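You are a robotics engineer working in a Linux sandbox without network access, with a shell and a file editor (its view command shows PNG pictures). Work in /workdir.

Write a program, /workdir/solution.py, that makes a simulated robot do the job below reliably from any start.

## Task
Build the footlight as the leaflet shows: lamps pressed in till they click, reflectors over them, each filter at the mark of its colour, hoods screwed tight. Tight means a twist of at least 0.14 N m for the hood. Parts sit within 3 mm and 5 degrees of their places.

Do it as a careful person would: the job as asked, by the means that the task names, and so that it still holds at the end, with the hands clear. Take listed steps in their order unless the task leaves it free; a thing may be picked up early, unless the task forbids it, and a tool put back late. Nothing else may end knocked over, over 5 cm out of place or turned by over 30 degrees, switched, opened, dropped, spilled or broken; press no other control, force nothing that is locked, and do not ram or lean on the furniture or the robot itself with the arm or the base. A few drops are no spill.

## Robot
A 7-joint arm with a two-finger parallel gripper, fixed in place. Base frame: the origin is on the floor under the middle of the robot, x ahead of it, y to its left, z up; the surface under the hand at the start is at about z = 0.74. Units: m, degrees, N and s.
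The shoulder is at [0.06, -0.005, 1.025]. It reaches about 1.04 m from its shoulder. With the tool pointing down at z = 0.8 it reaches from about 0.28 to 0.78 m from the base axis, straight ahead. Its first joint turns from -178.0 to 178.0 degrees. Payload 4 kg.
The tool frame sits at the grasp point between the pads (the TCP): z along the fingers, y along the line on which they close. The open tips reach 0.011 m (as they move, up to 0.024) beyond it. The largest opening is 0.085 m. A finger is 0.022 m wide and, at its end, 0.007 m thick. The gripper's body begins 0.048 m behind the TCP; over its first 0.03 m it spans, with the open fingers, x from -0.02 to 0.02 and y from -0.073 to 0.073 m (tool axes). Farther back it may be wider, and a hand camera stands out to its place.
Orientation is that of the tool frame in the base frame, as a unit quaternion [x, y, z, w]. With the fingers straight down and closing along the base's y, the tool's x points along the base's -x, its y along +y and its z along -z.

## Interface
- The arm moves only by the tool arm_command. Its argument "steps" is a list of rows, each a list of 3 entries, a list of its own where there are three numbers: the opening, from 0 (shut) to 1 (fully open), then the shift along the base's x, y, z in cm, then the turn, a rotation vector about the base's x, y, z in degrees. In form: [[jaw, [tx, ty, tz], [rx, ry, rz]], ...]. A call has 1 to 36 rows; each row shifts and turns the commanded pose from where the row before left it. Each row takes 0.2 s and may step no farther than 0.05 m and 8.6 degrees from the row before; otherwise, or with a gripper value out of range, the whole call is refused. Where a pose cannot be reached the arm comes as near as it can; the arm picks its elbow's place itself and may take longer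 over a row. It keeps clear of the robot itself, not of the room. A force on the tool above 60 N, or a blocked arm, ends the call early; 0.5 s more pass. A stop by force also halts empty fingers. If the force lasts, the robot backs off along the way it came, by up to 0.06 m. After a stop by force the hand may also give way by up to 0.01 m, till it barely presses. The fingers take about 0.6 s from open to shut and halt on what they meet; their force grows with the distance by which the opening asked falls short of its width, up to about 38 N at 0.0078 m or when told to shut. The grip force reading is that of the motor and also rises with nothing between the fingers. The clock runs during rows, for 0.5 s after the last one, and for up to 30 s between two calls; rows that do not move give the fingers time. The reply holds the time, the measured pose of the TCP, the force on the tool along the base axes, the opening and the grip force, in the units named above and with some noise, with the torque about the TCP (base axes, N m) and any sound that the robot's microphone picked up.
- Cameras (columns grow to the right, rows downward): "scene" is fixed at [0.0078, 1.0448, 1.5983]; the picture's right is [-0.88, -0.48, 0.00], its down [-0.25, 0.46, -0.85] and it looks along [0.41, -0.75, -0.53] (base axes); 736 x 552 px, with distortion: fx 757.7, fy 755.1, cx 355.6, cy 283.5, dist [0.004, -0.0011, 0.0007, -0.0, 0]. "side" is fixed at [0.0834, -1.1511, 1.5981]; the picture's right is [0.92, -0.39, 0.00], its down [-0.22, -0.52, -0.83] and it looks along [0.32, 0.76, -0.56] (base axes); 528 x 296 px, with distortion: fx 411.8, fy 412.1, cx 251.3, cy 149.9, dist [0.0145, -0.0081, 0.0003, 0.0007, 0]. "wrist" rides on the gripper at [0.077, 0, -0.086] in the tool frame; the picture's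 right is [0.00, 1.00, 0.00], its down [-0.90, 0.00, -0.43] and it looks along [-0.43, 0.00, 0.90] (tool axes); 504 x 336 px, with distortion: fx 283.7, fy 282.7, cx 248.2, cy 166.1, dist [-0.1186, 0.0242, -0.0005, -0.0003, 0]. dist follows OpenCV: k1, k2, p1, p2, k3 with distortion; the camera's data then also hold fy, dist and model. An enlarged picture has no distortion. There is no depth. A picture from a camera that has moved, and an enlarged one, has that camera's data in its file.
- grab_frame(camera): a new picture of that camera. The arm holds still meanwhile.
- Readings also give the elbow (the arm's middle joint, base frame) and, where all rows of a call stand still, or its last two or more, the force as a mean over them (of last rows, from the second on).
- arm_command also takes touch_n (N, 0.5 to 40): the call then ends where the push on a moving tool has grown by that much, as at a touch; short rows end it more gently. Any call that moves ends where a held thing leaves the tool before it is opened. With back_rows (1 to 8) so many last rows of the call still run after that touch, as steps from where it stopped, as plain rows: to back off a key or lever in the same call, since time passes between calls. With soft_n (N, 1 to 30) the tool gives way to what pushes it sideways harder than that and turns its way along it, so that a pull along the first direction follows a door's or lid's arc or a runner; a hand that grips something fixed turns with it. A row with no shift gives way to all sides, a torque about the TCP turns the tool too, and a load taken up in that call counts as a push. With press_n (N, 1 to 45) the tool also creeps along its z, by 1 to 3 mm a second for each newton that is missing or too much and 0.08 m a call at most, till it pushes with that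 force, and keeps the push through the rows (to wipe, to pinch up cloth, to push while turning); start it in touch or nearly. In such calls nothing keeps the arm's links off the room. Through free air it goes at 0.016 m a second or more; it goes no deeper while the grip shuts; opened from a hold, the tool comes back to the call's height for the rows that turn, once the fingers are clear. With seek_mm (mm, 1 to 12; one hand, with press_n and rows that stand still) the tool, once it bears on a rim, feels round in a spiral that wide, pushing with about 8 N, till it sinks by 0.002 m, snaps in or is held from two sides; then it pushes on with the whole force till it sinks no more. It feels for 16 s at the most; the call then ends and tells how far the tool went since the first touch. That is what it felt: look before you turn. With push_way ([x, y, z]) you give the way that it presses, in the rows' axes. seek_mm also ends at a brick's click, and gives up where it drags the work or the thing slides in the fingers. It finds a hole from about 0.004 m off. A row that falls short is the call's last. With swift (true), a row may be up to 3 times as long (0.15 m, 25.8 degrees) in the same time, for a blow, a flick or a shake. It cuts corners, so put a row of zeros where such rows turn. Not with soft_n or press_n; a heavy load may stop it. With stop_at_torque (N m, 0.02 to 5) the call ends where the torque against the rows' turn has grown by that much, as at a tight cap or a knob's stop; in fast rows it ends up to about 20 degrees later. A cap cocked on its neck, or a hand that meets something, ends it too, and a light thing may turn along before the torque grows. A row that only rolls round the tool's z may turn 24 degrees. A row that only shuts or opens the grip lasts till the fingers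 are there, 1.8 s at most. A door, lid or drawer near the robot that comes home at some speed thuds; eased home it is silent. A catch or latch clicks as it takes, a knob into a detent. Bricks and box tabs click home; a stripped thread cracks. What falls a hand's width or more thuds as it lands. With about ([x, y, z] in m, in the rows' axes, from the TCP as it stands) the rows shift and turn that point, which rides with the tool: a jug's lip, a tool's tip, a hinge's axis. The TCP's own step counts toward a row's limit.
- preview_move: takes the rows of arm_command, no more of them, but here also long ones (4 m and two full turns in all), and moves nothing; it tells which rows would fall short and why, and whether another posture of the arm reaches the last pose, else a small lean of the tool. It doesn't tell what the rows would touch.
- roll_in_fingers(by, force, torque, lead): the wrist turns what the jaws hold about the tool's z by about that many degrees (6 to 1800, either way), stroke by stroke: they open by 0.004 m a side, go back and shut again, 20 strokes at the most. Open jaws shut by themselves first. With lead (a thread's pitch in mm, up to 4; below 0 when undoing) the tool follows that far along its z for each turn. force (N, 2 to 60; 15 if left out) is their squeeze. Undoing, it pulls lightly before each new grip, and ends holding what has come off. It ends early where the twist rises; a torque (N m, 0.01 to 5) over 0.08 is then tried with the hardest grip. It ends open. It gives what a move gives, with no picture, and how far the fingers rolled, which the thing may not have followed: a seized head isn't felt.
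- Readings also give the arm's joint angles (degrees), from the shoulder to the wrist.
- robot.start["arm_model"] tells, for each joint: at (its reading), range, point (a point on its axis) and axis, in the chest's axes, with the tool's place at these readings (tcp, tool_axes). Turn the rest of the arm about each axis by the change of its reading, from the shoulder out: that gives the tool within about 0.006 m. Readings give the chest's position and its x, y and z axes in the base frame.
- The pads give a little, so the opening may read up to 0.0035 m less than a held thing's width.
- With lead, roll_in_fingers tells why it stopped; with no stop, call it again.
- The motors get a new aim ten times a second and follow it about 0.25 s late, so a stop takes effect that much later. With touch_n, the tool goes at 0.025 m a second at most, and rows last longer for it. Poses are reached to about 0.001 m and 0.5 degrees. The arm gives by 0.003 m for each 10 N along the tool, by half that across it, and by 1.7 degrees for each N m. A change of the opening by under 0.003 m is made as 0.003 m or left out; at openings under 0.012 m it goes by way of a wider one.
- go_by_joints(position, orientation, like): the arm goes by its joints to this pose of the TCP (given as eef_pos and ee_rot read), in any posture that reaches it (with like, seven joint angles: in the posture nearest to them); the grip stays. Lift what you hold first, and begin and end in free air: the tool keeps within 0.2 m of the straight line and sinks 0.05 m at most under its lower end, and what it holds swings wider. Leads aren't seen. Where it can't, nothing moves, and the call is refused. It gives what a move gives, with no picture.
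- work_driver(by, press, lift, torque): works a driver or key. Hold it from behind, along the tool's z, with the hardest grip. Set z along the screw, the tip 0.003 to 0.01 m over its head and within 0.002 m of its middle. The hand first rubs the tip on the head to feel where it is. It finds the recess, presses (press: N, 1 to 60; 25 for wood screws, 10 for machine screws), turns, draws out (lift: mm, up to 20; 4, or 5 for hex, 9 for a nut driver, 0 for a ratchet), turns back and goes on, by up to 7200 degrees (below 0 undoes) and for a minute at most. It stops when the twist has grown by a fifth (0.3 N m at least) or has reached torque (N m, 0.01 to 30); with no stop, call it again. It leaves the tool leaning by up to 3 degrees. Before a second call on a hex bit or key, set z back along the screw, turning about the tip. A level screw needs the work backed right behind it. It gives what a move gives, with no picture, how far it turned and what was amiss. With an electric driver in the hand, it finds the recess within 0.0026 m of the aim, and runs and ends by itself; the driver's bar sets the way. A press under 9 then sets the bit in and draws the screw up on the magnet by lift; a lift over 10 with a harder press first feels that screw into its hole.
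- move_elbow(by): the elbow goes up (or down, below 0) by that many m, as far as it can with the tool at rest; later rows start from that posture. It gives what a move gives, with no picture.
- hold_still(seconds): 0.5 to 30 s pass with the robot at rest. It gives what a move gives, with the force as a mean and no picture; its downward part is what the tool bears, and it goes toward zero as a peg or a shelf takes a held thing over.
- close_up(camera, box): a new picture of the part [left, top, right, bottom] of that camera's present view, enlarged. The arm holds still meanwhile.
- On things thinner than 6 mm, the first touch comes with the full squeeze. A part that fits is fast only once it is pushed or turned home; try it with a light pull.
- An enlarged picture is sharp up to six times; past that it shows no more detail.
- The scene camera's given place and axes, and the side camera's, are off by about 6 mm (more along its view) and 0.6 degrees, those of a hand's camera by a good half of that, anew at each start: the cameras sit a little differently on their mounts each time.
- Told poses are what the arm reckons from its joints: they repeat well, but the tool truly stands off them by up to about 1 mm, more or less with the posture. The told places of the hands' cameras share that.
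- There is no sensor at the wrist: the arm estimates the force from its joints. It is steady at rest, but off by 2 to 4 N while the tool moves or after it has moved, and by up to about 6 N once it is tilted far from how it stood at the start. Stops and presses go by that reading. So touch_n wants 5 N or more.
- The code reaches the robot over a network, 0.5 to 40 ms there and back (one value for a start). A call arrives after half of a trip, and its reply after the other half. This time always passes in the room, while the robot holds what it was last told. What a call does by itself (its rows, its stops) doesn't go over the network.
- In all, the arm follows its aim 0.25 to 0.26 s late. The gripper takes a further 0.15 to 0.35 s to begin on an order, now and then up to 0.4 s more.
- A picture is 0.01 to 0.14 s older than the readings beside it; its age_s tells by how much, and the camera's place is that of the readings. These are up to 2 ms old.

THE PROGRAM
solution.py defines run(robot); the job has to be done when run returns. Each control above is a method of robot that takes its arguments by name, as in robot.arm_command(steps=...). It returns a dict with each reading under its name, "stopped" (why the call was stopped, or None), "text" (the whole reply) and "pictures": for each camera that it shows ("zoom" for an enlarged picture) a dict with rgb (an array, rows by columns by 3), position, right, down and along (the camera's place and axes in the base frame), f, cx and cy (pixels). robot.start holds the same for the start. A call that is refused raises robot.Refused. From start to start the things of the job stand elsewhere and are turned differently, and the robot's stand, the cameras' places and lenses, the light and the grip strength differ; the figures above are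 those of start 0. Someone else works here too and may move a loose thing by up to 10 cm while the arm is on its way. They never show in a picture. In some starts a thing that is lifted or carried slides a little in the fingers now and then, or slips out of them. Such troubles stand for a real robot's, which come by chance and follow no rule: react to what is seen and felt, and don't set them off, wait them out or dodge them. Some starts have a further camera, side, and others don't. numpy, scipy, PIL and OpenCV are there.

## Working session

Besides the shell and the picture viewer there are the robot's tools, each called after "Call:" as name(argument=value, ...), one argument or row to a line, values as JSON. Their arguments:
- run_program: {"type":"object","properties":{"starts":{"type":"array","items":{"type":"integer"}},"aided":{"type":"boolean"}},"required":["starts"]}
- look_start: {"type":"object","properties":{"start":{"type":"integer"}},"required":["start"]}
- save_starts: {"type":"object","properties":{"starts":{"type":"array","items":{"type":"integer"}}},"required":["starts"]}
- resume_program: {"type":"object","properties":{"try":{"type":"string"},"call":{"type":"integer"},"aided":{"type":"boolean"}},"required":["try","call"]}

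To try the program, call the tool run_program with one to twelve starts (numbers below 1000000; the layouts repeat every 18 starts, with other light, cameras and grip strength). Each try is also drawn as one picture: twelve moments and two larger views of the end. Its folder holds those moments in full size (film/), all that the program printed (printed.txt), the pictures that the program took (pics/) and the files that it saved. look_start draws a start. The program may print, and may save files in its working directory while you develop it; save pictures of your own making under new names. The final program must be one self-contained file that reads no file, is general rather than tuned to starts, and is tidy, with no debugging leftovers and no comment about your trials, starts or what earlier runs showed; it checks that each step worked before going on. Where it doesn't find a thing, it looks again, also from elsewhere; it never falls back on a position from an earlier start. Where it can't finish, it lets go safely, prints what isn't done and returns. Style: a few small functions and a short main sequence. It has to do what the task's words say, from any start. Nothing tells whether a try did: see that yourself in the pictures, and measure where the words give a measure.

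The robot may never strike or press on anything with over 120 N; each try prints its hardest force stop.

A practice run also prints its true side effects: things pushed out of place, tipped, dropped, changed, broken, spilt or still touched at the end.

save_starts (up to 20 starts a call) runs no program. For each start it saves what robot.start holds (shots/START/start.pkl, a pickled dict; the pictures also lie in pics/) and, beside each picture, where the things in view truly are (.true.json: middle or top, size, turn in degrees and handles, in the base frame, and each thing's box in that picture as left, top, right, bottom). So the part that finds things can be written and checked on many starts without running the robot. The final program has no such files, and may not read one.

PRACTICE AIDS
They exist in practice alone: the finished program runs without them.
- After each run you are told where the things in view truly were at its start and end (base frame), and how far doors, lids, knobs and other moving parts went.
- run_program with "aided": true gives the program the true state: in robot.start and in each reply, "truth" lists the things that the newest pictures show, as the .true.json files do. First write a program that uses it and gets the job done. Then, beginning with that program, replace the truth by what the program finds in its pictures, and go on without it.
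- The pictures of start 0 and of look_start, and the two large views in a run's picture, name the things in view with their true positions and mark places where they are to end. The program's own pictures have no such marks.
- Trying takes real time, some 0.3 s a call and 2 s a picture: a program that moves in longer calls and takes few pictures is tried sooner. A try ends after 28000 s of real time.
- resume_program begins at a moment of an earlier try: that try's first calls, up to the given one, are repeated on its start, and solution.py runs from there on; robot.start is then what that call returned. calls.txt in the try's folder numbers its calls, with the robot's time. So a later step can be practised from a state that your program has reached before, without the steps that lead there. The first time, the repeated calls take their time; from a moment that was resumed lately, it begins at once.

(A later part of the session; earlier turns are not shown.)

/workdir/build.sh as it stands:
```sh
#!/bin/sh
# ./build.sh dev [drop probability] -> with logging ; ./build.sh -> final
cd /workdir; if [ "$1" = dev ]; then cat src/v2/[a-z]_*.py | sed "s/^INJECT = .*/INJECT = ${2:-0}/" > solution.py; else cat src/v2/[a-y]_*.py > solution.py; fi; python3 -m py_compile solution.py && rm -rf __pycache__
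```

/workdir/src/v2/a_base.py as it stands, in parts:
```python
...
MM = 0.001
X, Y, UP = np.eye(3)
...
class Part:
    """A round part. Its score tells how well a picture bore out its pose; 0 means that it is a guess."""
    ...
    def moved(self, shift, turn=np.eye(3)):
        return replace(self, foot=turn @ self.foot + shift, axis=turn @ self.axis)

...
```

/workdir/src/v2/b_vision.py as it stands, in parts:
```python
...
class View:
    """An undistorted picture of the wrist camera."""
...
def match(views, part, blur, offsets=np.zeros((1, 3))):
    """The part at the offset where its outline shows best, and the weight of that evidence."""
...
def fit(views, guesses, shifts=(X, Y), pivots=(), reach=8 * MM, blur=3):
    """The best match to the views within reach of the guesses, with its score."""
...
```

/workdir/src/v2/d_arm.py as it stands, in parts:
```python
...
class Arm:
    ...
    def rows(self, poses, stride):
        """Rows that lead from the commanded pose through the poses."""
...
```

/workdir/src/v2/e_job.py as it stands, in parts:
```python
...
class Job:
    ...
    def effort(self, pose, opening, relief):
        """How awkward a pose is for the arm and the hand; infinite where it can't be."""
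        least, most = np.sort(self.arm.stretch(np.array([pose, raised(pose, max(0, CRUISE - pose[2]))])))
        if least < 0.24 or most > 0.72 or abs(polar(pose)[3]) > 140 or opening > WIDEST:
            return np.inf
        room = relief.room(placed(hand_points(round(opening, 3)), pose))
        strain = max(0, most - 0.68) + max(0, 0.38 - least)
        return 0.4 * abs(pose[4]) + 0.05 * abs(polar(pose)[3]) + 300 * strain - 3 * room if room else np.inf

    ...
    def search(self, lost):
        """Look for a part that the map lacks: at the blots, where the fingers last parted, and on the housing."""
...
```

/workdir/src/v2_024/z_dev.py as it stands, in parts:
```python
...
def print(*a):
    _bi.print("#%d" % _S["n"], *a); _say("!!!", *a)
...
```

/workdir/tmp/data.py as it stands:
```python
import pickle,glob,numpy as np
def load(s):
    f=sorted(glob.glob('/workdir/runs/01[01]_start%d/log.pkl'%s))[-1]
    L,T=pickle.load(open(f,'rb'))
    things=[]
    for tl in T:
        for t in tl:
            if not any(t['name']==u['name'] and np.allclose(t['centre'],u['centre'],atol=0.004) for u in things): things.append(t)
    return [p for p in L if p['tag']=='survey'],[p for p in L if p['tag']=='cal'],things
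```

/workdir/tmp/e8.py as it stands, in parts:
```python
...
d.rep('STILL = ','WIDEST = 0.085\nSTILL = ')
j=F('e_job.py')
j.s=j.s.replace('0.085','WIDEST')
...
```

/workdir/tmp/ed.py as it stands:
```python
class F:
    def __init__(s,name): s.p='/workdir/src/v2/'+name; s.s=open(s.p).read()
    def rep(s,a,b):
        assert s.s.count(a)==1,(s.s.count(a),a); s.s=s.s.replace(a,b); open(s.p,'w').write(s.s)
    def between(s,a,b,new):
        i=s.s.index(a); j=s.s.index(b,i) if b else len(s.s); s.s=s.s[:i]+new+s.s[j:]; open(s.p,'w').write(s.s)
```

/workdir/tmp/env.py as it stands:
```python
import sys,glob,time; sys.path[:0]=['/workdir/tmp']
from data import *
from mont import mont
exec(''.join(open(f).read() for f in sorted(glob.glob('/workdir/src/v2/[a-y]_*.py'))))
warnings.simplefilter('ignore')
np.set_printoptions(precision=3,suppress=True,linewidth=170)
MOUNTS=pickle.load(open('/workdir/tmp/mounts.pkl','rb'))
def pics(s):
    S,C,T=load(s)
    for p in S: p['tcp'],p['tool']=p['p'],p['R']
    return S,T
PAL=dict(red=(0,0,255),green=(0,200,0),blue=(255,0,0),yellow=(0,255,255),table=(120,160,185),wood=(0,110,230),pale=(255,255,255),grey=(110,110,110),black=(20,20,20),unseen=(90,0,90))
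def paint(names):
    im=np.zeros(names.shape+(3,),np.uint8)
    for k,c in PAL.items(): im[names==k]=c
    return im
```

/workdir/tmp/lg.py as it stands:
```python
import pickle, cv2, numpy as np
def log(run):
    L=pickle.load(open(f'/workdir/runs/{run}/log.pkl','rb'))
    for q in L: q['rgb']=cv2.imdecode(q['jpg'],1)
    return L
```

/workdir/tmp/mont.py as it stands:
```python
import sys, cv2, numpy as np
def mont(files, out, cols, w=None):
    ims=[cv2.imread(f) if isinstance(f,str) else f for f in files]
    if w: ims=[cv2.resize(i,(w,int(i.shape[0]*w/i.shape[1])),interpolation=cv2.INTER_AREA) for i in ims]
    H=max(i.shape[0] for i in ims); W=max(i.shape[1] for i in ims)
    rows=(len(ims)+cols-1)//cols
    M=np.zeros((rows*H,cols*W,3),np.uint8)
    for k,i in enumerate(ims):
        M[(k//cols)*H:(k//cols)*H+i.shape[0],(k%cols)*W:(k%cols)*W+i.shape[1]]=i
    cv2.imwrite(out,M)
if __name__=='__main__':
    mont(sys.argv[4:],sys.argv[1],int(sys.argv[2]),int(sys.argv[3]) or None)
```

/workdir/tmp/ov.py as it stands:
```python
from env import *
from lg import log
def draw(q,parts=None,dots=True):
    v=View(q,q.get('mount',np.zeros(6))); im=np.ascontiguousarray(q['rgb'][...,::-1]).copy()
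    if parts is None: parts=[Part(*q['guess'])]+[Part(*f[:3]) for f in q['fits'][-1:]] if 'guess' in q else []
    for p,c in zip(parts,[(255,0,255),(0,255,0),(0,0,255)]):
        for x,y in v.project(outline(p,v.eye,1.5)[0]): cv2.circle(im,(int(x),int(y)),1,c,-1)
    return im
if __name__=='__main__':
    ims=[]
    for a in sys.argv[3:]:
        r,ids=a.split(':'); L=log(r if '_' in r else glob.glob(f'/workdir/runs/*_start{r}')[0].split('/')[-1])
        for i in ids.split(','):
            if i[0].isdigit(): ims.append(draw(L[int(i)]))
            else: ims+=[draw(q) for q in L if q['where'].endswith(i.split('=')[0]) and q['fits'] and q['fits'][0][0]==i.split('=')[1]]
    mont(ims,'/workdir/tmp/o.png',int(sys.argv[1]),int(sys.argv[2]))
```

```bash
cd /workdir/tmp && python3 - <<'E'
from ed import F
f=F('e_job.py')
f.rep('''        strain = max(0, most - 0.68) + max(0, 0.38 - least)
''','''        strain = max(0, most - 0.68) + max(0, 0.38 - least) + (room < 2)
''')
E
(timeout 570 python3 s26.py 23 28 > a.txt 2>&1 & timeout 570 python3 s26.py 33 36 > b.txt 2>&1; wait); cat a.txt b.txt | tail -22; cd ..; ./build.sh dev 0.2; grep -n "^INJECT" solution.py
```

```text
23 15 l:r2 l:r10R | close lamps failing 0/12
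24 16 l:r2R | close lamps failing 0/12
25 16 | close lamps failing 0/12
26 14 | close lamps failing 0/12
27 16 l:r14R l:r2 l:r14Re1.0 l:r4 | close lamps failing 0/12
33 16 l:r14R | close lamps failing 0/12
34 16 l:r14R l:r14Re1.0 l:r2 | close lamps failing 0/12
35 14 l:r14R l:r6Re0.9 | close lamps failing 0/12
1317:INJECT = 0.2
```

Call:
run_program(
  starts=[38,44,52,60],
)

```text
start 38: the program ran to its end; ended at 1130 s after 615 calls; force stops 0; side effects: none; picture: runs/028_start38/film.png
truly, at the start (base frame, m): footlight housing middle [0.495, -0.167, 0.768], turned -59.0 degrees; reflector middle [0.565, 0.284, 0.76], turned 56.0 degrees; red filter middle [0.73, -0.124, 0.75], turned -148.0 degrees; reflector middle [0.671, 0.11, 0.76], turned -89.0 degrees; green filter middle [0.691, -0.288, 0.75], turned -85.0 degrees; reflector middle [0.707, 0.243, 0.76], turned -1.0 degrees; blue filter middle [0.743, 0.04, 0.75], turned 15.0 degrees; reflector middle [0.878, 0.102, 0.76], turned -23.0 degrees; yellow filter middle [0.73, -0.212, 0.75], turned -56.0 degrees; lamp middle [0.393, 0.095, 0.748], turned -9.0 degrees; hood middle [0.497, -0.406, 0.77], turned 76.0 degrees; lamp middle [0.528, 0.082, 0.748], turned -120.0 degrees; hood middle [0.491, -0.499, 0.77], turned 91.0 degrees; lamp middle [0.593, 0.111, 0.763], turned -92.0 degrees; hood middle [0.677, -0.408, 0.77], turned 28.0 degrees; lamp middle [0.592, 0.066, 0.763], turned -92.0 degrees
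truly, at the end (base frame, m): footlight housing middle [0.495, -0.167, 0.768], turned -59.0 degrees; reflector middle [0.562, -0.278, 0.807], turned -8.0 degrees; red filter middle [0.429, -0.056, 0.831], turned -70.0 degrees; reflector middle [0.518, -0.204, 0.807], turned -126.0 degrees; green filter middle [0.474, -0.131, 0.831], turned -48.0 degrees; reflector middle [0.474, -0.13, 0.807], turned -80.0 degrees; blue filter middle [0.517, -0.205, 0.831], turned -10.0 degrees; reflector middle [0.429, -0.056, 0.807], turned -97.0 degrees; yellow filter middle [0.562, -0.278, 0.831], turned -66.0 degrees; hood middle [0.562, -0.277, 0.81], turned 89.0 degrees; hood middle [0.517, -0.204, 0.81], turned 119.0 degrees; hood middle [0.473, -0.13, 0.81], turned -1.0 degrees; hood middle [0.429, -0.056, 0.81], turned -159.0 degrees; lamp rack middle [0.593, 0.134, 0.748], turned -92.0 degrees
#219 Mishap: INJECTED drop of reflector in row 25/26 at [ 562 -277  872]
#304 Mishap: INJECTED drop of reflector in row 3/9 at [ 650 -198  801]
real 1131 s, cpu 77 s

start 44: the program ran to its end; ended at 1918 s after 1162 calls; force stops 0; side effects: none; picture: runs/028_start44/film.png
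truly, at the start (base frame, m): footlight housing middle [0.504, -0.21, 0.768], turned 71.0 degrees; reflector middle [0.59, 0.121, 0.76], turned 47.0 degrees; red filter middle [0.659, -0.157, 0.75], turned -3.0 degrees; reflector middle [0.625, 0.029, 0.76], turned 25.0 degrees; green filter middle [0.726, -0.315, 0.75], turned -85.0 degrees; reflector middle [0.646, 0.206, 0.76], turned 84.0 degrees; blue filter middle [0.689, -0.057, 0.75], turned 91.0 degrees; reflector middle [0.72, 0.115, 0.76], turned 114.0 degrees; yellow filter middle [0.661, -0.275, 0.75], turned -97.0 degrees; lamp middle [0.471, 0.262, 0.748], turned -23.0 degrees; hood middle [0.364, -0.493, 0.77], turned -78.0 degrees; lamp middle [0.515, 0.13, 0.763], turned -93.0 degrees; hood middle [0.478, -0.495, 0.77], turned -124.0 degrees; lamp middle [0.304, 0.028, 0.748], turned 51.0 degrees; hood middle [0.613, -0.468, 0.77], turned -58.0 degrees; lamp middle [0.349, 0.03, 0.748], turned -64.0 degrees
truly, at the end (base frame, m): footlight housing middle [0.504, -0.21, 0.768], turned 71.0 degrees; reflector middle [0.546, -0.088, 0.807], turned 26.0 degrees; red filter middle [0.659, -0.157, 0.75], turned -3.0 degrees; reflector middle [0.518, -0.17, 0.807], turned 2.0 degrees; green filter middle [0.726, -0.315, 0.75], turned -85.0 degrees; reflector middle [0.491, -0.251, 0.807], turned 40.0 degrees; blue filter middle [0.519, -0.173, 0.834], turned -72.0 degrees; reflector middle [0.463, -0.332, 0.807], turned -125.0 degrees; yellow filter middle [0.546, -0.089, 0.831], turned -84.0 degrees; lamp middle [0.491, -0.251, 0.804], turned 174.0 degrees; hood middle [0.364, -0.493, 0.77], turned -78.0 degrees; lamp middle [0.463, -0.332, 0.804], turned -144.0 degrees; hood middle [0.478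, -0.495, 0.77], turned -124.0 degrees; lamp middle [0.518, -0.169, 0.804], turned -66.0 degrees; hood middle [0.613, -0.468, 0.77], turned -58.0 degrees; lamp middle [0.546, -0.088, 0.804], turned -59.0 degrees
#60 Mishap: the lamp is not where it was
#179 Mishap: INJECTED drop of lamp in row 35/36 at [ 367 -138  795]
#249 Mishap: INJECTED drop of lamp in row 23/28 at [ 461 -243  846]
#433 Mishap: INJECTED drop of reflector in row 23/28 at [ 530 -346  840]
#498 Mishap: INJECTED drop of reflector in row 2/7 at [ 527 -346  839]
#639 Mishap: INJECTED drop of filter in row 10/11 at [ 518 -170  870]
#736 Mishap: the filter is not in its place
#800 Mishap: the reflector is not well in the fingers
#859 Mishap: the reflector is not well in the fingers
#947 Mishap: there is no room for the hand
#1027 Mishap: the reflector is not where it was
#1100 Mishap: the reflector is not well in the fingers
#1161 Mishap: the reflector is not where it was
#1161 Not done: reflector at the blue mark, filter at the blue mark, filter at the green mark, filter at the red mark, hood at the yellow mark, twist at the yellow mark, hood at the blue mark, twist at the blue mark, hood at the green mark, twist at the green mark, hood at the red mark, twist at the red mark
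real 2100 s, cpu 976 s

start 52: the program ran to its end; ended at 1405 s after 857 calls; force stops 0; side effects: none; picture: runs/028_start52/film.png
truly, at the start (base frame, m): footlight housing middle [0.506, -0.155, 0.768], turned -92.0 degrees; reflector middle [0.618, 0.225, 0.76], turned -75.0 degrees; red filter middle [0.611, -0.245, 0.75], turned -5.0 degrees; reflector middle [0.617, 0.131, 0.76], turned -115.0 degrees; green filter middle [0.623, -0.333, 0.75], turned 175.0 degrees; reflector middle [0.74, 0.199, 0.76], turned -75.0 degrees; blue filter middle [0.655, -0.101, 0.75], turned 119.0 degrees; reflector middle [0.683, 0.049, 0.76], turned -44.0 degrees; yellow filter middle [0.699, -0.211, 0.75], turned 89.0 degrees; lamp middle [0.713, 0.308, 0.748], turned -110.0 degrees; hood middle [0.399, -0.434, 0.77], turned -163.0 degrees; lamp middle [0.435, 0.155, 0.748], turned -97.0 degrees; hood middle [0.527, -0.561, 0.77], turned -85.0 degrees; lamp middle [0.487, 0.119, 0.748], turned 166.0 degrees; hood middle [0.696, -0.374, 0.77], turned -90.0 degrees; lamp middle [0.615, 0.003, 0.748], turned 75.0 degrees
truly, at the end (base frame, m): footlight housing middle [0.506, -0.155, 0.768], turned -92.0 degrees; reflector middle [0.505, -0.199, 0.807], turned -136.0 degrees; red filter middle [0.51, -0.026, 0.831], turned 16.0 degrees; reflector middle [0.502, -0.284, 0.807], turned -157.0 degrees; green filter middle [0.507, -0.112, 0.831], turned -165.0 degrees; reflector middle [0.51, -0.026, 0.807], turned -93.0 degrees; blue filter middle [0.504, -0.199, 0.831], turned 106.0 degrees; reflector middle [0.507, -0.112, 0.807], turned 3.0 degrees; yellow filter middle [0.502, -0.284, 0.831], turned -175.0 degrees; lamp middle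 [0.51, -0.026, 0.804], turned 174.0 degrees; hood middle [0.502, -0.284, 0.81], turned -142.0 degrees; lamp middle [0.502, -0.284, 0.804], turned 31.0 degrees; hood middle [0.505, -0.198, 0.81], turned -73.0 degrees; lamp middle [0.505, -0.198, 0.804], turned -90.0 degrees; hood middle [0.507, -0.112, 0.81], turned -104.0 degrees; hood middle [0.51, -0.026, 0.81], turned -169.0 degrees
#178 Mishap: INJECTED drop of lamp in row 3/21 at [428 175 791]
#258 Mishap: INJECTED drop of lamp in row 6/8 at [569 312 787]
#369 Mishap: INJECTED drop of reflector in row 17/22 at [ 587 -158  829]
#443 Mishap: INJECTED drop of reflector in row 7/13 at [593 -74 829]
#541 Mishap: INJECTED drop of filter in row 9/11 at [ 523 -278  871]
#648 Mishap: INJECTED drop of filter in row 11/14 at [ 550 -130  871]
real 1320 s, cpu 124 s

start 60: the program ran to its end; ended at 480 s after 378 calls; force stops 0; side effects: none; picture: runs/028_start60/film.png
truly, at the start (base frame, m): footlight housing middle [0.558, -0.202, 0.768], turned -96.0 degrees; reflector middle [0.707, 0.214, 0.76], turned -95.0 degrees; red filter middle [0.681, -0.179, 0.75], turned -91.0 degrees; reflector middle [0.648, 0.074, 0.76], turned -122.0 degrees; green filter middle [0.75, -0.351, 0.75], turned -146.0 degrees; reflector middle [0.79, 0.09, 0.76], turned 14.0 degrees; blue filter middle [0.73, -0.11, 0.75], turned 31.0 degrees; reflector middle [0.708, -0.003, 0.76], turned -21.0 degrees; yellow filter middle [0.716, -0.274, 0.75], turned -67.0 degrees; lamp middle [0.614, 0.226, 0.748], turned -29.0 degrees; hood middle [0.417, -0.387, 0.77], turned 138.0 degrees; lamp middle [0.465, 0.161, 0.748], turned -119.0 degrees; hood middle [0.569, -0.469, 0.77], turned -170.0 degrees; lamp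 middle [0.447, 0.006, 0.748], turned 119.0 degrees; hood middle [0.693, -0.483, 0.77], turned 67.0 degrees; lamp middle [0.516, 0.039, 0.748], turned 121.0 degrees
truly, at the end (base frame, m): footlight housing middle [0.558, -0.202, 0.768], turned -96.0 degrees; reflector middle [0.707, 0.214, 0.76], turned -95.0 degrees; red filter middle [0.681, -0.179, 0.75], turned -91.0 degrees; reflector middle [0.648, 0.074, 0.76], turned -122.0 degrees; green filter middle [0.75, -0.351, 0.75], turned -146.0 degrees; reflector middle [0.79, 0.09, 0.76], turned 14.0 degrees; blue filter middle [0.73, -0.11, 0.75], turned 31.0 degrees; reflector middle [0.708, -0.003, 0.76], turned -21.0 degrees; yellow filter middle [0.716, -0.274, 0.75], turned -67.0 degrees; lamp middle [0.614, 0.226, 0.748], turned -29.0 degrees; hood middle [0.417, -0.387, 0.77], turned 138.0 degrees; lamp middle [0.398, -0.045, 0.748], turned -93.0 degrees; hood middle [0.569, -0.469, 0.77], turned -170.0 degrees; hood middle [0.693, -0.483, 0.77], turned 67.0 degrees; lamp middle [0.516, 0.039, 0.748], turned 121.0 degrees; hood middle [0.615, -0.661, 0.77], turned 41.0 degrees
#100 Mishap: INJECTED drop of lamp in row 19/36 at [452 -72 796]
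#147 Mishap: the lamp is not where it was
#186 Mishap: the lamp is not where it was
#224 Mishap: the lamp is not where it was
#261 Mishap: the lamp is not where it was
#301 Mishap: the lamp is not where it was
#339 Mishap: the lamp is not where it was
#377 Mishap: the lamp is not where it was
#377 Not done: lamp at the blue mark, click at the blue mark, lamp at the green mark, click at the green mark, lamp at the red mark, click at the red mark, reflector at the yellow mark, reflector at the blue mark, reflector at the green mark, reflector at the red mark, filter at the yellow mark, filter at the blue mark, filter at the green mark, filter at the red mark, hood at the yellow mark, twist at the yellow mark, hood at the blue mark, twist at the blue mark, hood at the green mark, twist at the green mark, hood at the red mark, twist at the red mark
real 423 s, cpu 95 s
```

```bash
cd /workdir; grep -v "^  #" runs/028_start60/trace.txt | cut -c1-260 | awk '/INJECTED/{f=1} f' | head -64
```

```text
!!! Mishap: INJECTED drop of lamp in row 19/36 at [452 -72 796]
== recover
== map_again
== look_round
== inspect lamp  [612. 226. 748.]
    chose psi 0 tilt 0 stretch 0.62 0s
    fit[41] inspect lamp 0.58 [614.  225.5 748. ] d [ 2.  -0.5  0. ] ax [-49 -86   0] 2s
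== inspect lamp  [398. -44. 748.]
    chose psi 0 tilt 0 stretch 0.39 0s
    fit[42] inspect lamp 0.57 [397.9 -45.9 748. ] d [-0.1 -1.9  0. ] ax [99 -5  0] 2s
== inspect lamp  [514.  42. 748.]
    chose psi 0 tilt 0 stretch 0.49 0s
    fit[43] inspect lamp 0.57 [515.8  39.1 748. ] d [ 1.8 -2.9  0. ] ax [-52  85   0] 2s
    parts h[ 616 -659] h[ 418 -385] h[ 570 -467] h[ 694 -481] yf[ 718 -271] bf[ 730 -107] rf[ 682 -177] gf[ 752 -349] r[708  -1] r[648  74] r[790  92] r[706 214] l[614 225] l[397 -45] l[515  39] blots
== review
== fetch lamp  [ 553.1 -245.1  805.2]
== pick lamp  [397.9 -45.9 748. ]
    chose psi 3 tilt -15 stretch 0.43 0s
    fit[44] confirm lamp 0.30 [401.  -46.3 748. ] d [ 3.1 -0.5  0. ] ax [99 -4  0] 0s
!!! Mishap: the lamp is not where it was
== recover
== map_again
== look_round
== inspect lamp  [398. -44. 748.]
    chose psi 0 tilt 0 stretch 0.39 0s
    fit[57] inspect lamp 0.59 [398.2 -45.7 748. ] d [ 0.2 -1.7  0. ] ax [99 -6  0] 2s
    parts h[ 694 -481] h[ 616 -659] h[ 570 -467] h[ 418 -385] bf[ 730 -107] yf[ 718 -271] rf[ 682 -177] gf[ 752 -349] r[708  -1] r[648  74] r[706 214] r[790  92] l[515  39] l[398 -45] l[614 225] blots
== review
== fetch lamp  [ 553.1 -245.1  805.2]
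== pick lamp  [398.2 -45.7 748. ]
    chose psi 3 tilt -15 stretch 0.43 0s
    fit[58] confirm lamp 0.27 [400.9 -46.2 748. ] d [ 2.8 -0.5  0. ] ax [99 -5  0] 0s
!!! Mishap: the lamp is not where it was
== recover
== map_again
== look_round
== inspect lamp  [398. -44. 748.]
    chose psi 0 tilt 0 stretch 0.39 0s
    fit[71] inspect lamp 0.56 [397.8 -45.9 748. ] d [-0.2 -1.9  0. ] ax [99 -6  0] 2s
    parts h[ 694 -481] h[ 570 -467] h[ 418 -385] h[ 616 -659] bf[ 730 -107] yf[ 718 -271] rf[ 682 -177] gf[ 752 -349] r[708  -1] r[790  92] r[706 214] r[648  74] l[614 225] l[515  39] l[397 -45] blots
== review
== fetch lamp  [ 553.1 -245.1  805.2]
== pick lamp  [397.8 -45.9 748. ]
    chose psi 3 tilt -15 stretch 0.43 0s
    fit[72] confirm lamp 0.31 [400.9 -46.3 748. ] d [ 3.1 -0.3  0. ] ax [99 -5  0] 0s
!!! Mishap: the lamp is not where it was
== recover
== map_again
== look_round
== inspect lamp  [400. -44. 748.]
    chose psi 0 tilt 0 stretch 0.39 0s
    fit[85] inspect lamp 0.57 [398. -46. 748.] d [-2. -2.  0.] ax [99 -6  0] 2s
    parts h[ 694 -481] h[ 616 -659] h[ 570 -467] h[ 418 -385] yf[ 718 -271] rf[ 682 -177] bf[ 730 -107] gf[ 752 -349] r[706 214] r[708  -1] r[648  74] r[790  92] l[614 225] l[397 -45] l[515  39] blots
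== review
== fetch lamp  [ 553.1 -245.1  805.2]
== pick lamp  [398. -46. 748.]
    chose psi 3 tilt -15 stretch 0.43 0s
    fit[86] confirm lamp 0.33 [401.2 -46.3 748. ] d [ 3.2 -0.3  0. ] ax [99 -5  0] 0s
!!! Mishap: the lamp is not where it was
== recover
== map_again
== look_round
== inspect lamp  [398. -44. 748.]
    chose psi 0 tilt 0 stretch 0.39 0s
```

```bash
cd /workdir && grep -v "^  #" runs/028_start44/trace.txt | cut -c1-200 | awk '/INJECTED drop of filter/{f=1} f' | grep -v "chose psi" | head -70
```

```text
!!! Mishap: INJECTED drop of filter in row 10/11 at [ 518 -170  870]
== recover
== map_again
== look_round
== inspect filter blue [ 690.  -268.   749.4]
    fit[170] inspect filter 0.86 [ 689.9 -267.8  749.4] d [ -0.1   0.2 -12.2] ax [  0   0 -99] 2s
    parts h[ 680 -585] h[ 614 -467] h[ 480 -493] h[ 364 -489] bf[ 689 -267] rf[ 660 -155] gf[ 728 -315] blots [ 936 -371] [ 942 -449] [844  30]
== review
    fit[171] misfit filter 0.88 [547.6 -89.1 832.7] d [ 1.4 -0.4  1.6] ax [-4 -2 99] 0s
    fit[172] misfit reflector 0.97 [ 518.6 -170.3  806.8] d [ 0.  -0.3  0.4] ax [ 0  0 99] 0s
    fit[173] misfit reflector 0.97 [ 491.8 -251.4  806.6] d [0.8 0.1 0.2] ax [ 0  0 99] 0s
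    fit[174] misfit reflector 0.95 [ 463.4 -333.   806.5] d [0.2 0.  0.1] ax [ 0  0 99] 0s
== fetch filter blue [ 518.6 -170.   831.1]
== pick filter blue [ 689.9 -267.8  749.4]
    fit[175] confirm filter 0.78 [ 690.3 -268.8  749.4] d [ 0.4 -1.   0. ] ax [  0   0 -99] 0s
    fit[176] confirm filter 0.85 [ 690.2 -268.7  749.4] d [-0.2  0.   0. ] ax [  0   0 -99] 0s
== put_aside
== carry
    ways 120 0s [2 2 3 3 3 3 3 3 2 2 2 2 2 2]
== inspect filter blue [629.8  40.7 761.8]
    fit[178] inspect filter 0.79 [624.9  41.1 762. ] d [-4.9  0.5  0.4] ax [-5 99 -5] 2s
== pick filter blue [624.9  41.1 762. ]
    fit[179] confirm filter 0.54 [624.2  40.5 762. ] d [-0.6 -0.7  0. ] ax [-4 99 -5] 0s
    fit[180] confirm filter 0.62 [624.1  40.6 762. ] d [-0.2  0.1  0. ] ax [-4 99 -5] 0s
== put_on filter blue [ 518.6 -170.   831.1] socket blue [ 518.6 -170.   791.5]
== carry
    ways 137 0s [ 2  2  2  2  2  2  2  2  3  3  3  6  6 10 10 11 11]
    fit[181] check_held filter 0.69 [ 518.  -160.8  855.2] d [-1.6  8.4 -2.8] ax [-1  5 99] 0s
    fit[182] misfit filter 0.44 [ 518.8 -172.6  834.2] d [ 0.2 -2.6  3.1] ax [-5 15 98] 0s
!!! Mishap: the filter is not in its place
== recover
== map_again
== look_round
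    parts h[ 614 -467] h[ 680 -585] h[ 480 -493] h[ 364 -489] rf[ 660 -155] gf[ 728 -315] blots [ 930 -433]
== review
    fit[195] misfit filter 0.89 [547.5 -89.1 832.3] d [ 1.3 -0.4  1.2] ax [-5 -2 99] 0s
    fit[196] misfit reflector 0.62 [ 519.4 -171.1  811.5] d [ 0.8 -1.1  5.1] ax [ 0 -1 99] 0s
    fit[197] misfit reflector 0.97 [ 491.7 -251.1  806.8] d [0.7 0.4 0.4] ax [ 0  0 99] 0s
    fit[198] misfit reflector 0.95 [ 463.5 -333.1  806.7] d [ 0.3 -0.1  0.3] ax [ 0  0 99] 0s
== search reflector  [ 518.6 -170.   806.4]
== inspect reflector  [ 930.  -434.   759.6]
== inspect reflector  [ 519.2 -170.4  855.4]
    fit[200] inspect reflector 0.33 [ 560.4 -191.7  800.2] d [ 41.2 -21.3  -4.1] ax [ 90 -41   0] 8s
    fit[200] inspect reflector 0.48 [ 557.3 -182.8  805. ] d [ 38.1 -12.4   0.7] ax [ 90 -30 -31] 39s
== retrieve reflector  [ 557.3 -182.8  805. ]
== pick reflector  [ 557.3 -182.8  805. ]
    fit[201] confirm reflector 0.33 [ 562.1 -187.8  805. ] d [ 4.8 -5.   0. ] ax [ 90 -30 -31] 0s
    fit[202] confirm reflector 0.31 [ 556.6 -187.7  805. ] d [-5.4  0.   0. ] ax [ 90 -29 -31] 0s
!!! Mishap: the reflector is not well in the fingers
== recover
== map_again
== look_round
    parts h[ 680 -585] h[ 614 -467] h[ 480 -493] h[ 364 -489] rf[ 660 -155] gf[ 728 -315] blots
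== review
    fit[215] misfit filter 0.89 [547.5 -89.  832.4] d [ 1.3 -0.3  1.3] ax [-4 -3 99] 0s
    fit[216] misfit reflector 0.96 [ 491.6 -251.   806.5] d [0.6 0.5 0.1] ax [ 0  0 99] 0s
    fit[217] misfit reflector 0.96 [ 463.5 -333.1  806.6] d [ 0.3 -0.   0.2] ax [ 0  0 99] 0s
== search reflector  [ 518.6 -170.   806.4]
== inspect reflector  [ 556.4 -188.4  824.6]
    fit[219] inspect reflector 0.33 [ 570.6 -165.   800.2] d [14.1 23.4 10.1] ax [ 98 -14   0] 10s
    fit[219] inspect reflector 0.46 [ 544.3 -232.   805.7] d [-12.2 -43.6  15.6] ax [ 84 -39 -36] 69s
== retrieve reflector  [ 544.3 -232.   805.7]
== pick reflector  [ 544.3 -232.   805.7]
    fit[220] confirm reflector 0.37 [ 545.9 -235.4  805.7] d [ 1.6 -3.4  0. ] ax [ 83 -41 -36] 0s
    fit[221] confirm reflector 0.23 [ 539.9 -235.7  805.7] d [-6.  -0.3  0. ] ax [ 82 -43 -36] 0s
!!! Mishap: the reflector is not well in the fingers
== recover
== map_again
== look_round
    parts h[ 614 -467] h[ 680 -585] h[ 480 -493] h[ 364 -489] rf[ 660 -155] gf[ 728 -315] blots [ 940 -457]
```

```bash
cd /workdir/tmp && python3 ov.py 3 500 028_start60:42,44,58 028_start44:180,181,182,196,171,195
```

```text
(no output)
```

View /workdir/tmp/o.png

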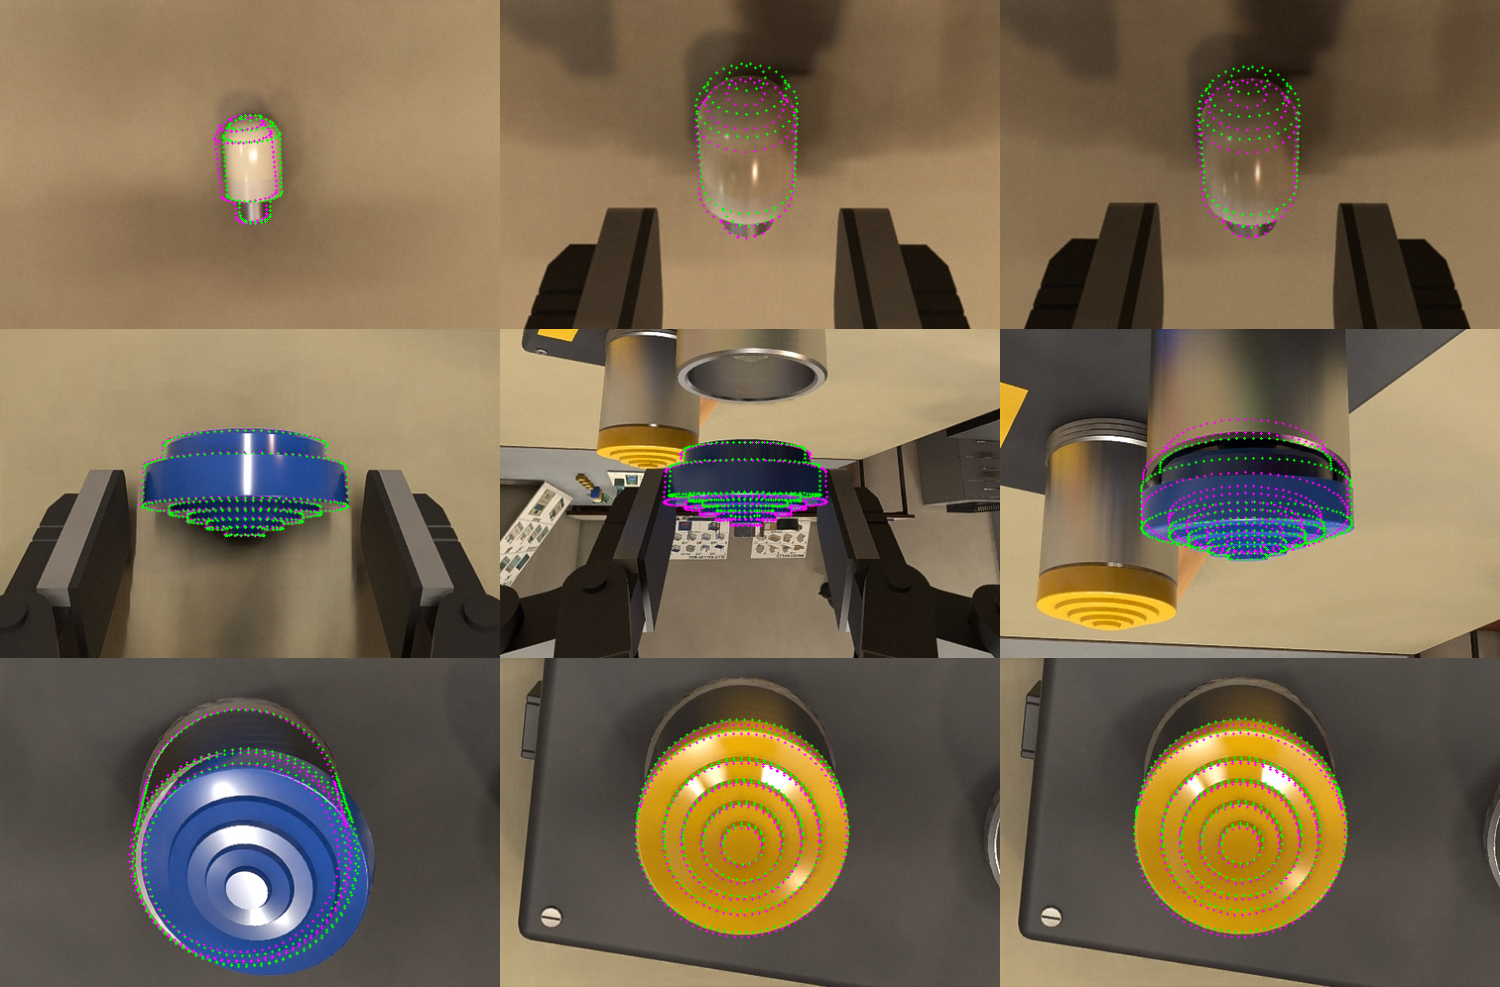

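```bash
cd /workdir/runs && python3 - <<'E'
import re,glob,numpy as np,collections
C=collections.defaultdict(list); H=collections.defaultdict(list)
for f in sorted(glob.glob('02[2-9]_*/trace.txt')):
    L=[l for l in open(f) if not l.startswith('  #')]; n=0; tilt=0
    for i,l in enumerate(L):
        if l.startswith('== pick'): n=0
        m=re.search(r'chose psi (-?\d+) tilt (-?\d+)',l)
        if m: tilt=int(m[2])
        m=re.match(r'\s+fit\[(\d+)\] (\w+) (\w+) ([\d.-]+) \[(.*?)\] d \[(.*?)\] ax \[(.*?)\]',l)
        if not m: continue
        d=np.array(m[6].split(),float); tag=f[:3]+':'+f[9:11]+':'+m[1]
        if m[2]=='confirm':
            n+=1; C[m[3],n].append((float(m[4]),tag,tilt,round(float(np.hypot(*d[:2])),1),'FAIL' if i+1<len(L) and 'not where' in L[i+1] else ''))
        if m[2]=='check_held': H[m[3]].append((round(float(np.hypot(*d[:2])),1),float(d[2]),float(m[4]),tilt,tag))
for k in sorted(C): print(k,len(C[k]),*[' '.join(map(str,e))+' |' for e in sorted(C[k])[:24 if k[0]=='lamp' else 7]])
for k in H: print(k,len(H[k]),'median',np.median([h[0] for h in H[k]]),*[' '.join(map(str,e))+' |' for e in sorted(H[k])[::-1][:12]])
E
```

```text
('filter', 1) 91 0.02 022:38:146 15 7.7 FAIL | 0.54 028:44:179 45 0.9  | 0.55 028:52:153 0 2.4  | 0.58 023:54:69 15 1.7  | 0.68 023:57:91 15 2.8  | 0.69 023:54:77 0 1.1  | 0.69 024:59:85 15 2.0  |
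('filter', 2) 90 0.57 023:54:70 15 0.4  | 0.58 028:52:154 0 0.5  | 0.62 023:57:92 15 0.3  | 0.62 028:44:180 45 0.2  | 0.63 022:38:170 15 0.6  | 0.63 024:59:86 15 0.4  | 0.63 024:60:90 15 0.5  |
('hood', 1) 83 0.68 023:50:114 45 3.7  | 0.81 022:46:140 45 0.9  | 0.82 023:57:110 15 1.9  | 0.82 024:61:83 15 0.6  | 0.83 028:52:199 15 0.4  | 0.84 023:52:94 15 0.2  | 0.85 026:65:105 15 0.8  |
('hood', 2) 83 0.81 023:54:92 0 0.0  | 0.82 023:52:95 15 0.3  | 0.83 023:56:89 15 0.4  | 0.83 023:57:101 0 0.1  | 0.83 024:59:94 0 0.3  | 0.83 028:38:124 15 0.4  | 0.84 022:46:105 15 0.4  |
('lamp', 1) 180 0.05 023:55:38 45 2.1 FAIL | 0.05 024:60:32 45 4.8 FAIL | 0.07 024:59:30 0 8.1 FAIL | 0.07 026:65:39 0 5.0 FAIL | 0.12 028:44:22 45 5.2 FAIL | 0.14 024:62:22 45 4.3 FAIL | 0.22 022:45:120 0 2.1 FAIL | 0.26 022:45:106 0 1.4 FAIL | 0.26 022:45:36 0 2.2 FAIL | 0.27 028:60:58 -15 2.8 FAIL | 0.28 022:45:64 0 1.6 FAIL | 0.29 028:60:100 -15 3.0 FAIL | 0.29 028:60:114 -15 3.5 FAIL | 0.3 022:45:22 0 2.0 FAIL | 0.3 022:45:50 0 1.8 FAIL | 0.3 022:45:78 0 1.6 FAIL | 0.3 022:45:92 0 1.9 FAIL | 0.3 028:60:44 -15 3.1 FAIL | 0.31 028:60:72 -15 3.1 FAIL | 0.32 028:60:128 -15 3.1 FAIL | 0.33 028:60:86 -15 3.2 FAIL | 0.39 024:71:27 -15 4.3  | 0.39 028:44:61 -15 3.2  | 0.45 024:58:33 45 0.9  |
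('lamp', 2) 159 0.19 023:51:22 0 5.3 FAIL | 0.26 023:51:41 0 4.6  | 0.27 025:62:23 45 1.4  | 0.29 023:55:59 45 2.1  | 0.29 024:60:70 45 1.0  | 0.29 028:44:39 45 3.4  | 0.3 023:55:54 45 2.6  | 0.31 022:38:66 45 1.5  | 0.31 024:59:58 45 1.2  | 0.32 024:59:26 45 1.8  | 0.32 024:63:46 45 0.4  | 0.32 026:65:70 45 0.9  | 0.33 023:57:35 45 1.1  | 0.33 026:66:23 45 2.4  | 0.34 023:50:46 45 0.9  | 0.34 023:52:49 45 0.7  | 0.34 023:57:44 45 2.0  | 0.35 023:54:38 45 0.6  | 0.35 024:60:55 45 1.3  | 0.35 024:61:33 45 0.6  | 0.35 025:47:23 45 0.4  | 0.36 024:60:48 60 0.2  | 0.37 023:52:41 45 1.0  | 0.37 023:55:23 45 0.3  |
('reflector', 1) 107 0.29 028:44:270 0 6.7 FAIL | 0.29 028:44:309 0 8.1 FAIL | 0.33 028:44:201 0 6.9  | 0.34 028:44:290 0 3.0  | 0.37 028:44:220 0 3.8  | 0.42 023:50:70 0 1.3  | 0.55 028:44:147 45 0.0  |
('reflector', 2) 105 0.23 028:44:221 0 6.0  | 0.29 028:44:291 0 5.5  | 0.31 028:44:202 0 5.4  | 0.6 028:44:148 45 0.1  | 0.63 028:44:144 0 0.1  | 0.74 022:38:111 0 0.2  | 0.75 024:58:54 0 0.7  |
lamp 95 median 0.3 1.1 -0.0 0.69 -45 026:65:60 | 1.0 0.3 0.56 -45 023:55:60 | 1.0 0.2 0.59 -45 024:62:51 | 0.8 0.4 0.56 -45 023:57:45 | 0.8 0.1 0.45 -45 024:59:59 | 0.8 -0.0 0.54 -45 023:57:36 | 0.8 -0.2 0.66 -45 024:62:43 | 0.8 -0.7 0.6 -45 024:61:34 | 0.8 -0.8 0.53 -45 022:44:24 | 0.7 0.3 0.6 -45 023:57:27 | 0.7 0.1 0.52 -30 024:60:49 | 0.7 -0.2 0.56 -45 023:50:47 |
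reflector 90 median 0.4 6.3 -7.1 0.68 0 023:57:57 | 2.1 -2.9 0.68 0 023:57:77 | 1.4 0.1 0.97 30 023:57:81 | 1.3 -2.7 0.69 0 023:52:58 | 1.2 1.5 0.65 0 023:57:58 | 1.2 -0.7 0.99 45 023:56:59 | 1.1 -2.4 0.69 0 023:52:62 | 1.0 -0.7 0.98 45 022:46:76 | 1.0 -2.6 0.68 0 023:57:53 | 0.9 0.8 0.85 15 023:51:73 | 0.9 0.4 0.8 0 023:56:51 | 0.9 0.1 0.78 0 023:55:68 |
filter 87 median 0.7 8.6 -2.8 0.69 -48 028:44:181 | 2.5 0.1 0.7 0 026:65:95 | 2.1 -1.5 0.62 0 024:59:91 | 1.6 -1.3 0.66 15 022:38:171 | 1.5 -0.3 0.66 15 026:65:91 | 1.5 -1.5 0.63 0 024:71:68 | 1.5 -1.9 0.65 15 028:38:107 | 1.5 -2.3 0.65 15 024:58:71 | 1.4 -1.7 0.66 0 024:71:80 | 1.3 -1.3 0.64 15 023:51:85 | 1.3 -1.8 0.6 15 023:57:93 | 1.3 -2.5 0.59 15 023:50:96 |
hood 80 median 0.55 1.9 0.6 0.88 30 023:57:117 | 1.3 0.9 0.84 15 026:65:112 | 1.2 0.3 0.92 45 028:38:130 | 1.2 0.2 0.9 30 023:54:98 | 1.1 1.0 0.92 30 024:61:90 | 1.1 0.6 0.91 30 026:65:117 | 1.1 0.6 0.85 0 028:38:115 | 1.1 0.4 0.9 30 028:52:206 | 1.1 -20.3 0.88 30 024:60:117 | 1.0 0.6 0.77 15 023:51:103 | 1.0 -0.0 0.92 30 024:58:93 | 0.9 0.6 0.88 30 023:51:108 |
```

```bash
cd /workdir/tmp && cat > s38.py <<'E'
from env import *
from lg import log
kind=sys.argv[1]; rows=[]
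for d in sorted(glob.glob('/workdir/runs/02[3468]_*/log.pkl')):
    r=d.split('/')[-2]
    for q in log(r):
        if q['where'].endswith('check_held') and q['fits'] and q['fits'][0][0]==kind:
            part=Part(*q['guess']); across=q['tool'][:,1]; v=View(q,q['mount']); old=Part(*q['fits'][0][:3])
            slid=[part.moved(-s*MM*UP) for s in range(0,25,4)]
            new=fit([v],slid,(UP,.3*across),[across],reach=2*MM)
            side=np.cross(across,UP); f=lambda p:[(p.foot-part.foot)@w/MM for w in (side,across,UP)]+[np.degrees(np.arcsin(p.axis@side))]
            rows.append((r[:3]+':'+r[9:]+':%d'%q['id'],q['fits'][0][3],*f(old),new.score,*f(new)))
A=np.array([x[1:] for x in rows]); print(kind,len(A),'score side across up lean | same, constrained'); np.set_printoptions(precision=2)
print('median',np.median(A,0)); print('p5    ',np.percentile(A,5,axis=0)); print('p95   ',np.percentile(A,95,axis=0))
for i in np.argsort(-(abs(A[:,3]-A[:,8])+abs(A[:,1]-A[:,6])+20*(A[:,0]-A[:,5])+abs(A[:,4]-A[:,9])/3))[:9]: print(rows[i][0],A[i])
E
(python3 s38.py filter > a.txt 2>&1 & python3 s38.py hood > b.txt 2>&1; wait); cat a.txt b.txt
```

```text
filter 80 score side across up lean | same, constrained
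median [ 0.66  0.4   0.01 -0.57  0.32  0.64 -0.05 -0.03 -0.    0.4 ]
p5     [ 0.58 -0.47 -0.67 -2.47 -1.98  0.56 -0.38 -0.66 -1.3  -2.11]
p95    [0.8  1.63 0.58 0.39 2.03 0.79 0.34 0.49 0.91 2.57]
028:44:181 [ 0.69  7.99 -0.25 -2.79  3.19  0.61  0.13 -0.07 -0.34 -0.89]
024:59:91 [ 0.62  2.39 -0.58 -1.46 -2.86  0.53 -0.18 -0.35  1.02  0.91]
026:65:91 [ 0.66  1.24 -0.98 -0.26 -0.51  0.6  -0.43 -1.13  2.09  2.57]
026:65:95 [ 0.7  -2.23 -0.11  0.12 -1.63  0.66  0.34 -0.23 -2.29 -2.1 ]
024:71:68 [ 0.63  1.73 -0.44 -1.51 -1.98  0.6  -0.17 -0.3   0.55  1.32]
023:50:97 [ 0.62 -1.53  0.    2.5   2.65  0.6   0.21  0.13  0.35 -1.18]
023:57:93 [ 0.6   1.22  0.41 -1.79  0.32  0.56 -0.23  0.21  0.38  1.75]
024:64:61 [ 0.66  0.6  -0.03 -9.92  2.29  0.61 -0.59 -0.43 -7.9   3.6 ]
024:62:83 [ 0.87  0.59  0.33 -0.28  0.03  0.84 -0.78  0.34  0.91  4.7 ]
hood 76 score side across up lean | same, constrained
median [ 0.85 -0.57  0.02  0.17  0.47  0.84 -0.    0.01 -0.1   0.05]
p5     [ 0.76 -1.81 -0.6  -0.44 -0.09  0.73 -0.31 -0.6  -0.57 -1.2 ]
p95    [0.93 0.12 0.51 0.65 1.7  0.94 0.63 0.5  0.5  0.66]
023:57:117 [ 0.88 -3.31  0.48  0.64  3.13  0.87  0.57  0.49 -0.46 -0.79]
023:54:98 [ 0.9  -2.56  0.24  0.24  2.39  0.89 -0.06  0.25 -0.44 -0.12]
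024:61:90 [ 0.92 -1.8   0.2   0.96  1.14  0.91  0.7   0.18  0.48 -1.44]
028:38:130 [ 0.92 -1.29 -0.56  0.29  0.21  0.91  1.2  -0.59  0.47 -2.48]
028:52:206 [ 0.9  -2.07  0.11  0.42  1.8   0.9   0.28  0.14 -0.13 -0.62]
024:60:117 [  0.88  -0.89   0.06 -20.28   0.06   0.87   1.32   0.05 -20.55  -2.18]
026:65:117 [ 0.91 -1.45 -0.57  0.59  0.97  0.9   0.6  -0.57  0.13 -1.12]
023:51:103 [ 0.77 -1.19 -0.24  0.57  0.51  0.73  0.34 -0.29 -0.17 -0.68]
026:65:112 [ 0.84 -0.86 -0.93  0.91  0.04  0.79  0.34 -1.02  0.17 -0.72]
```

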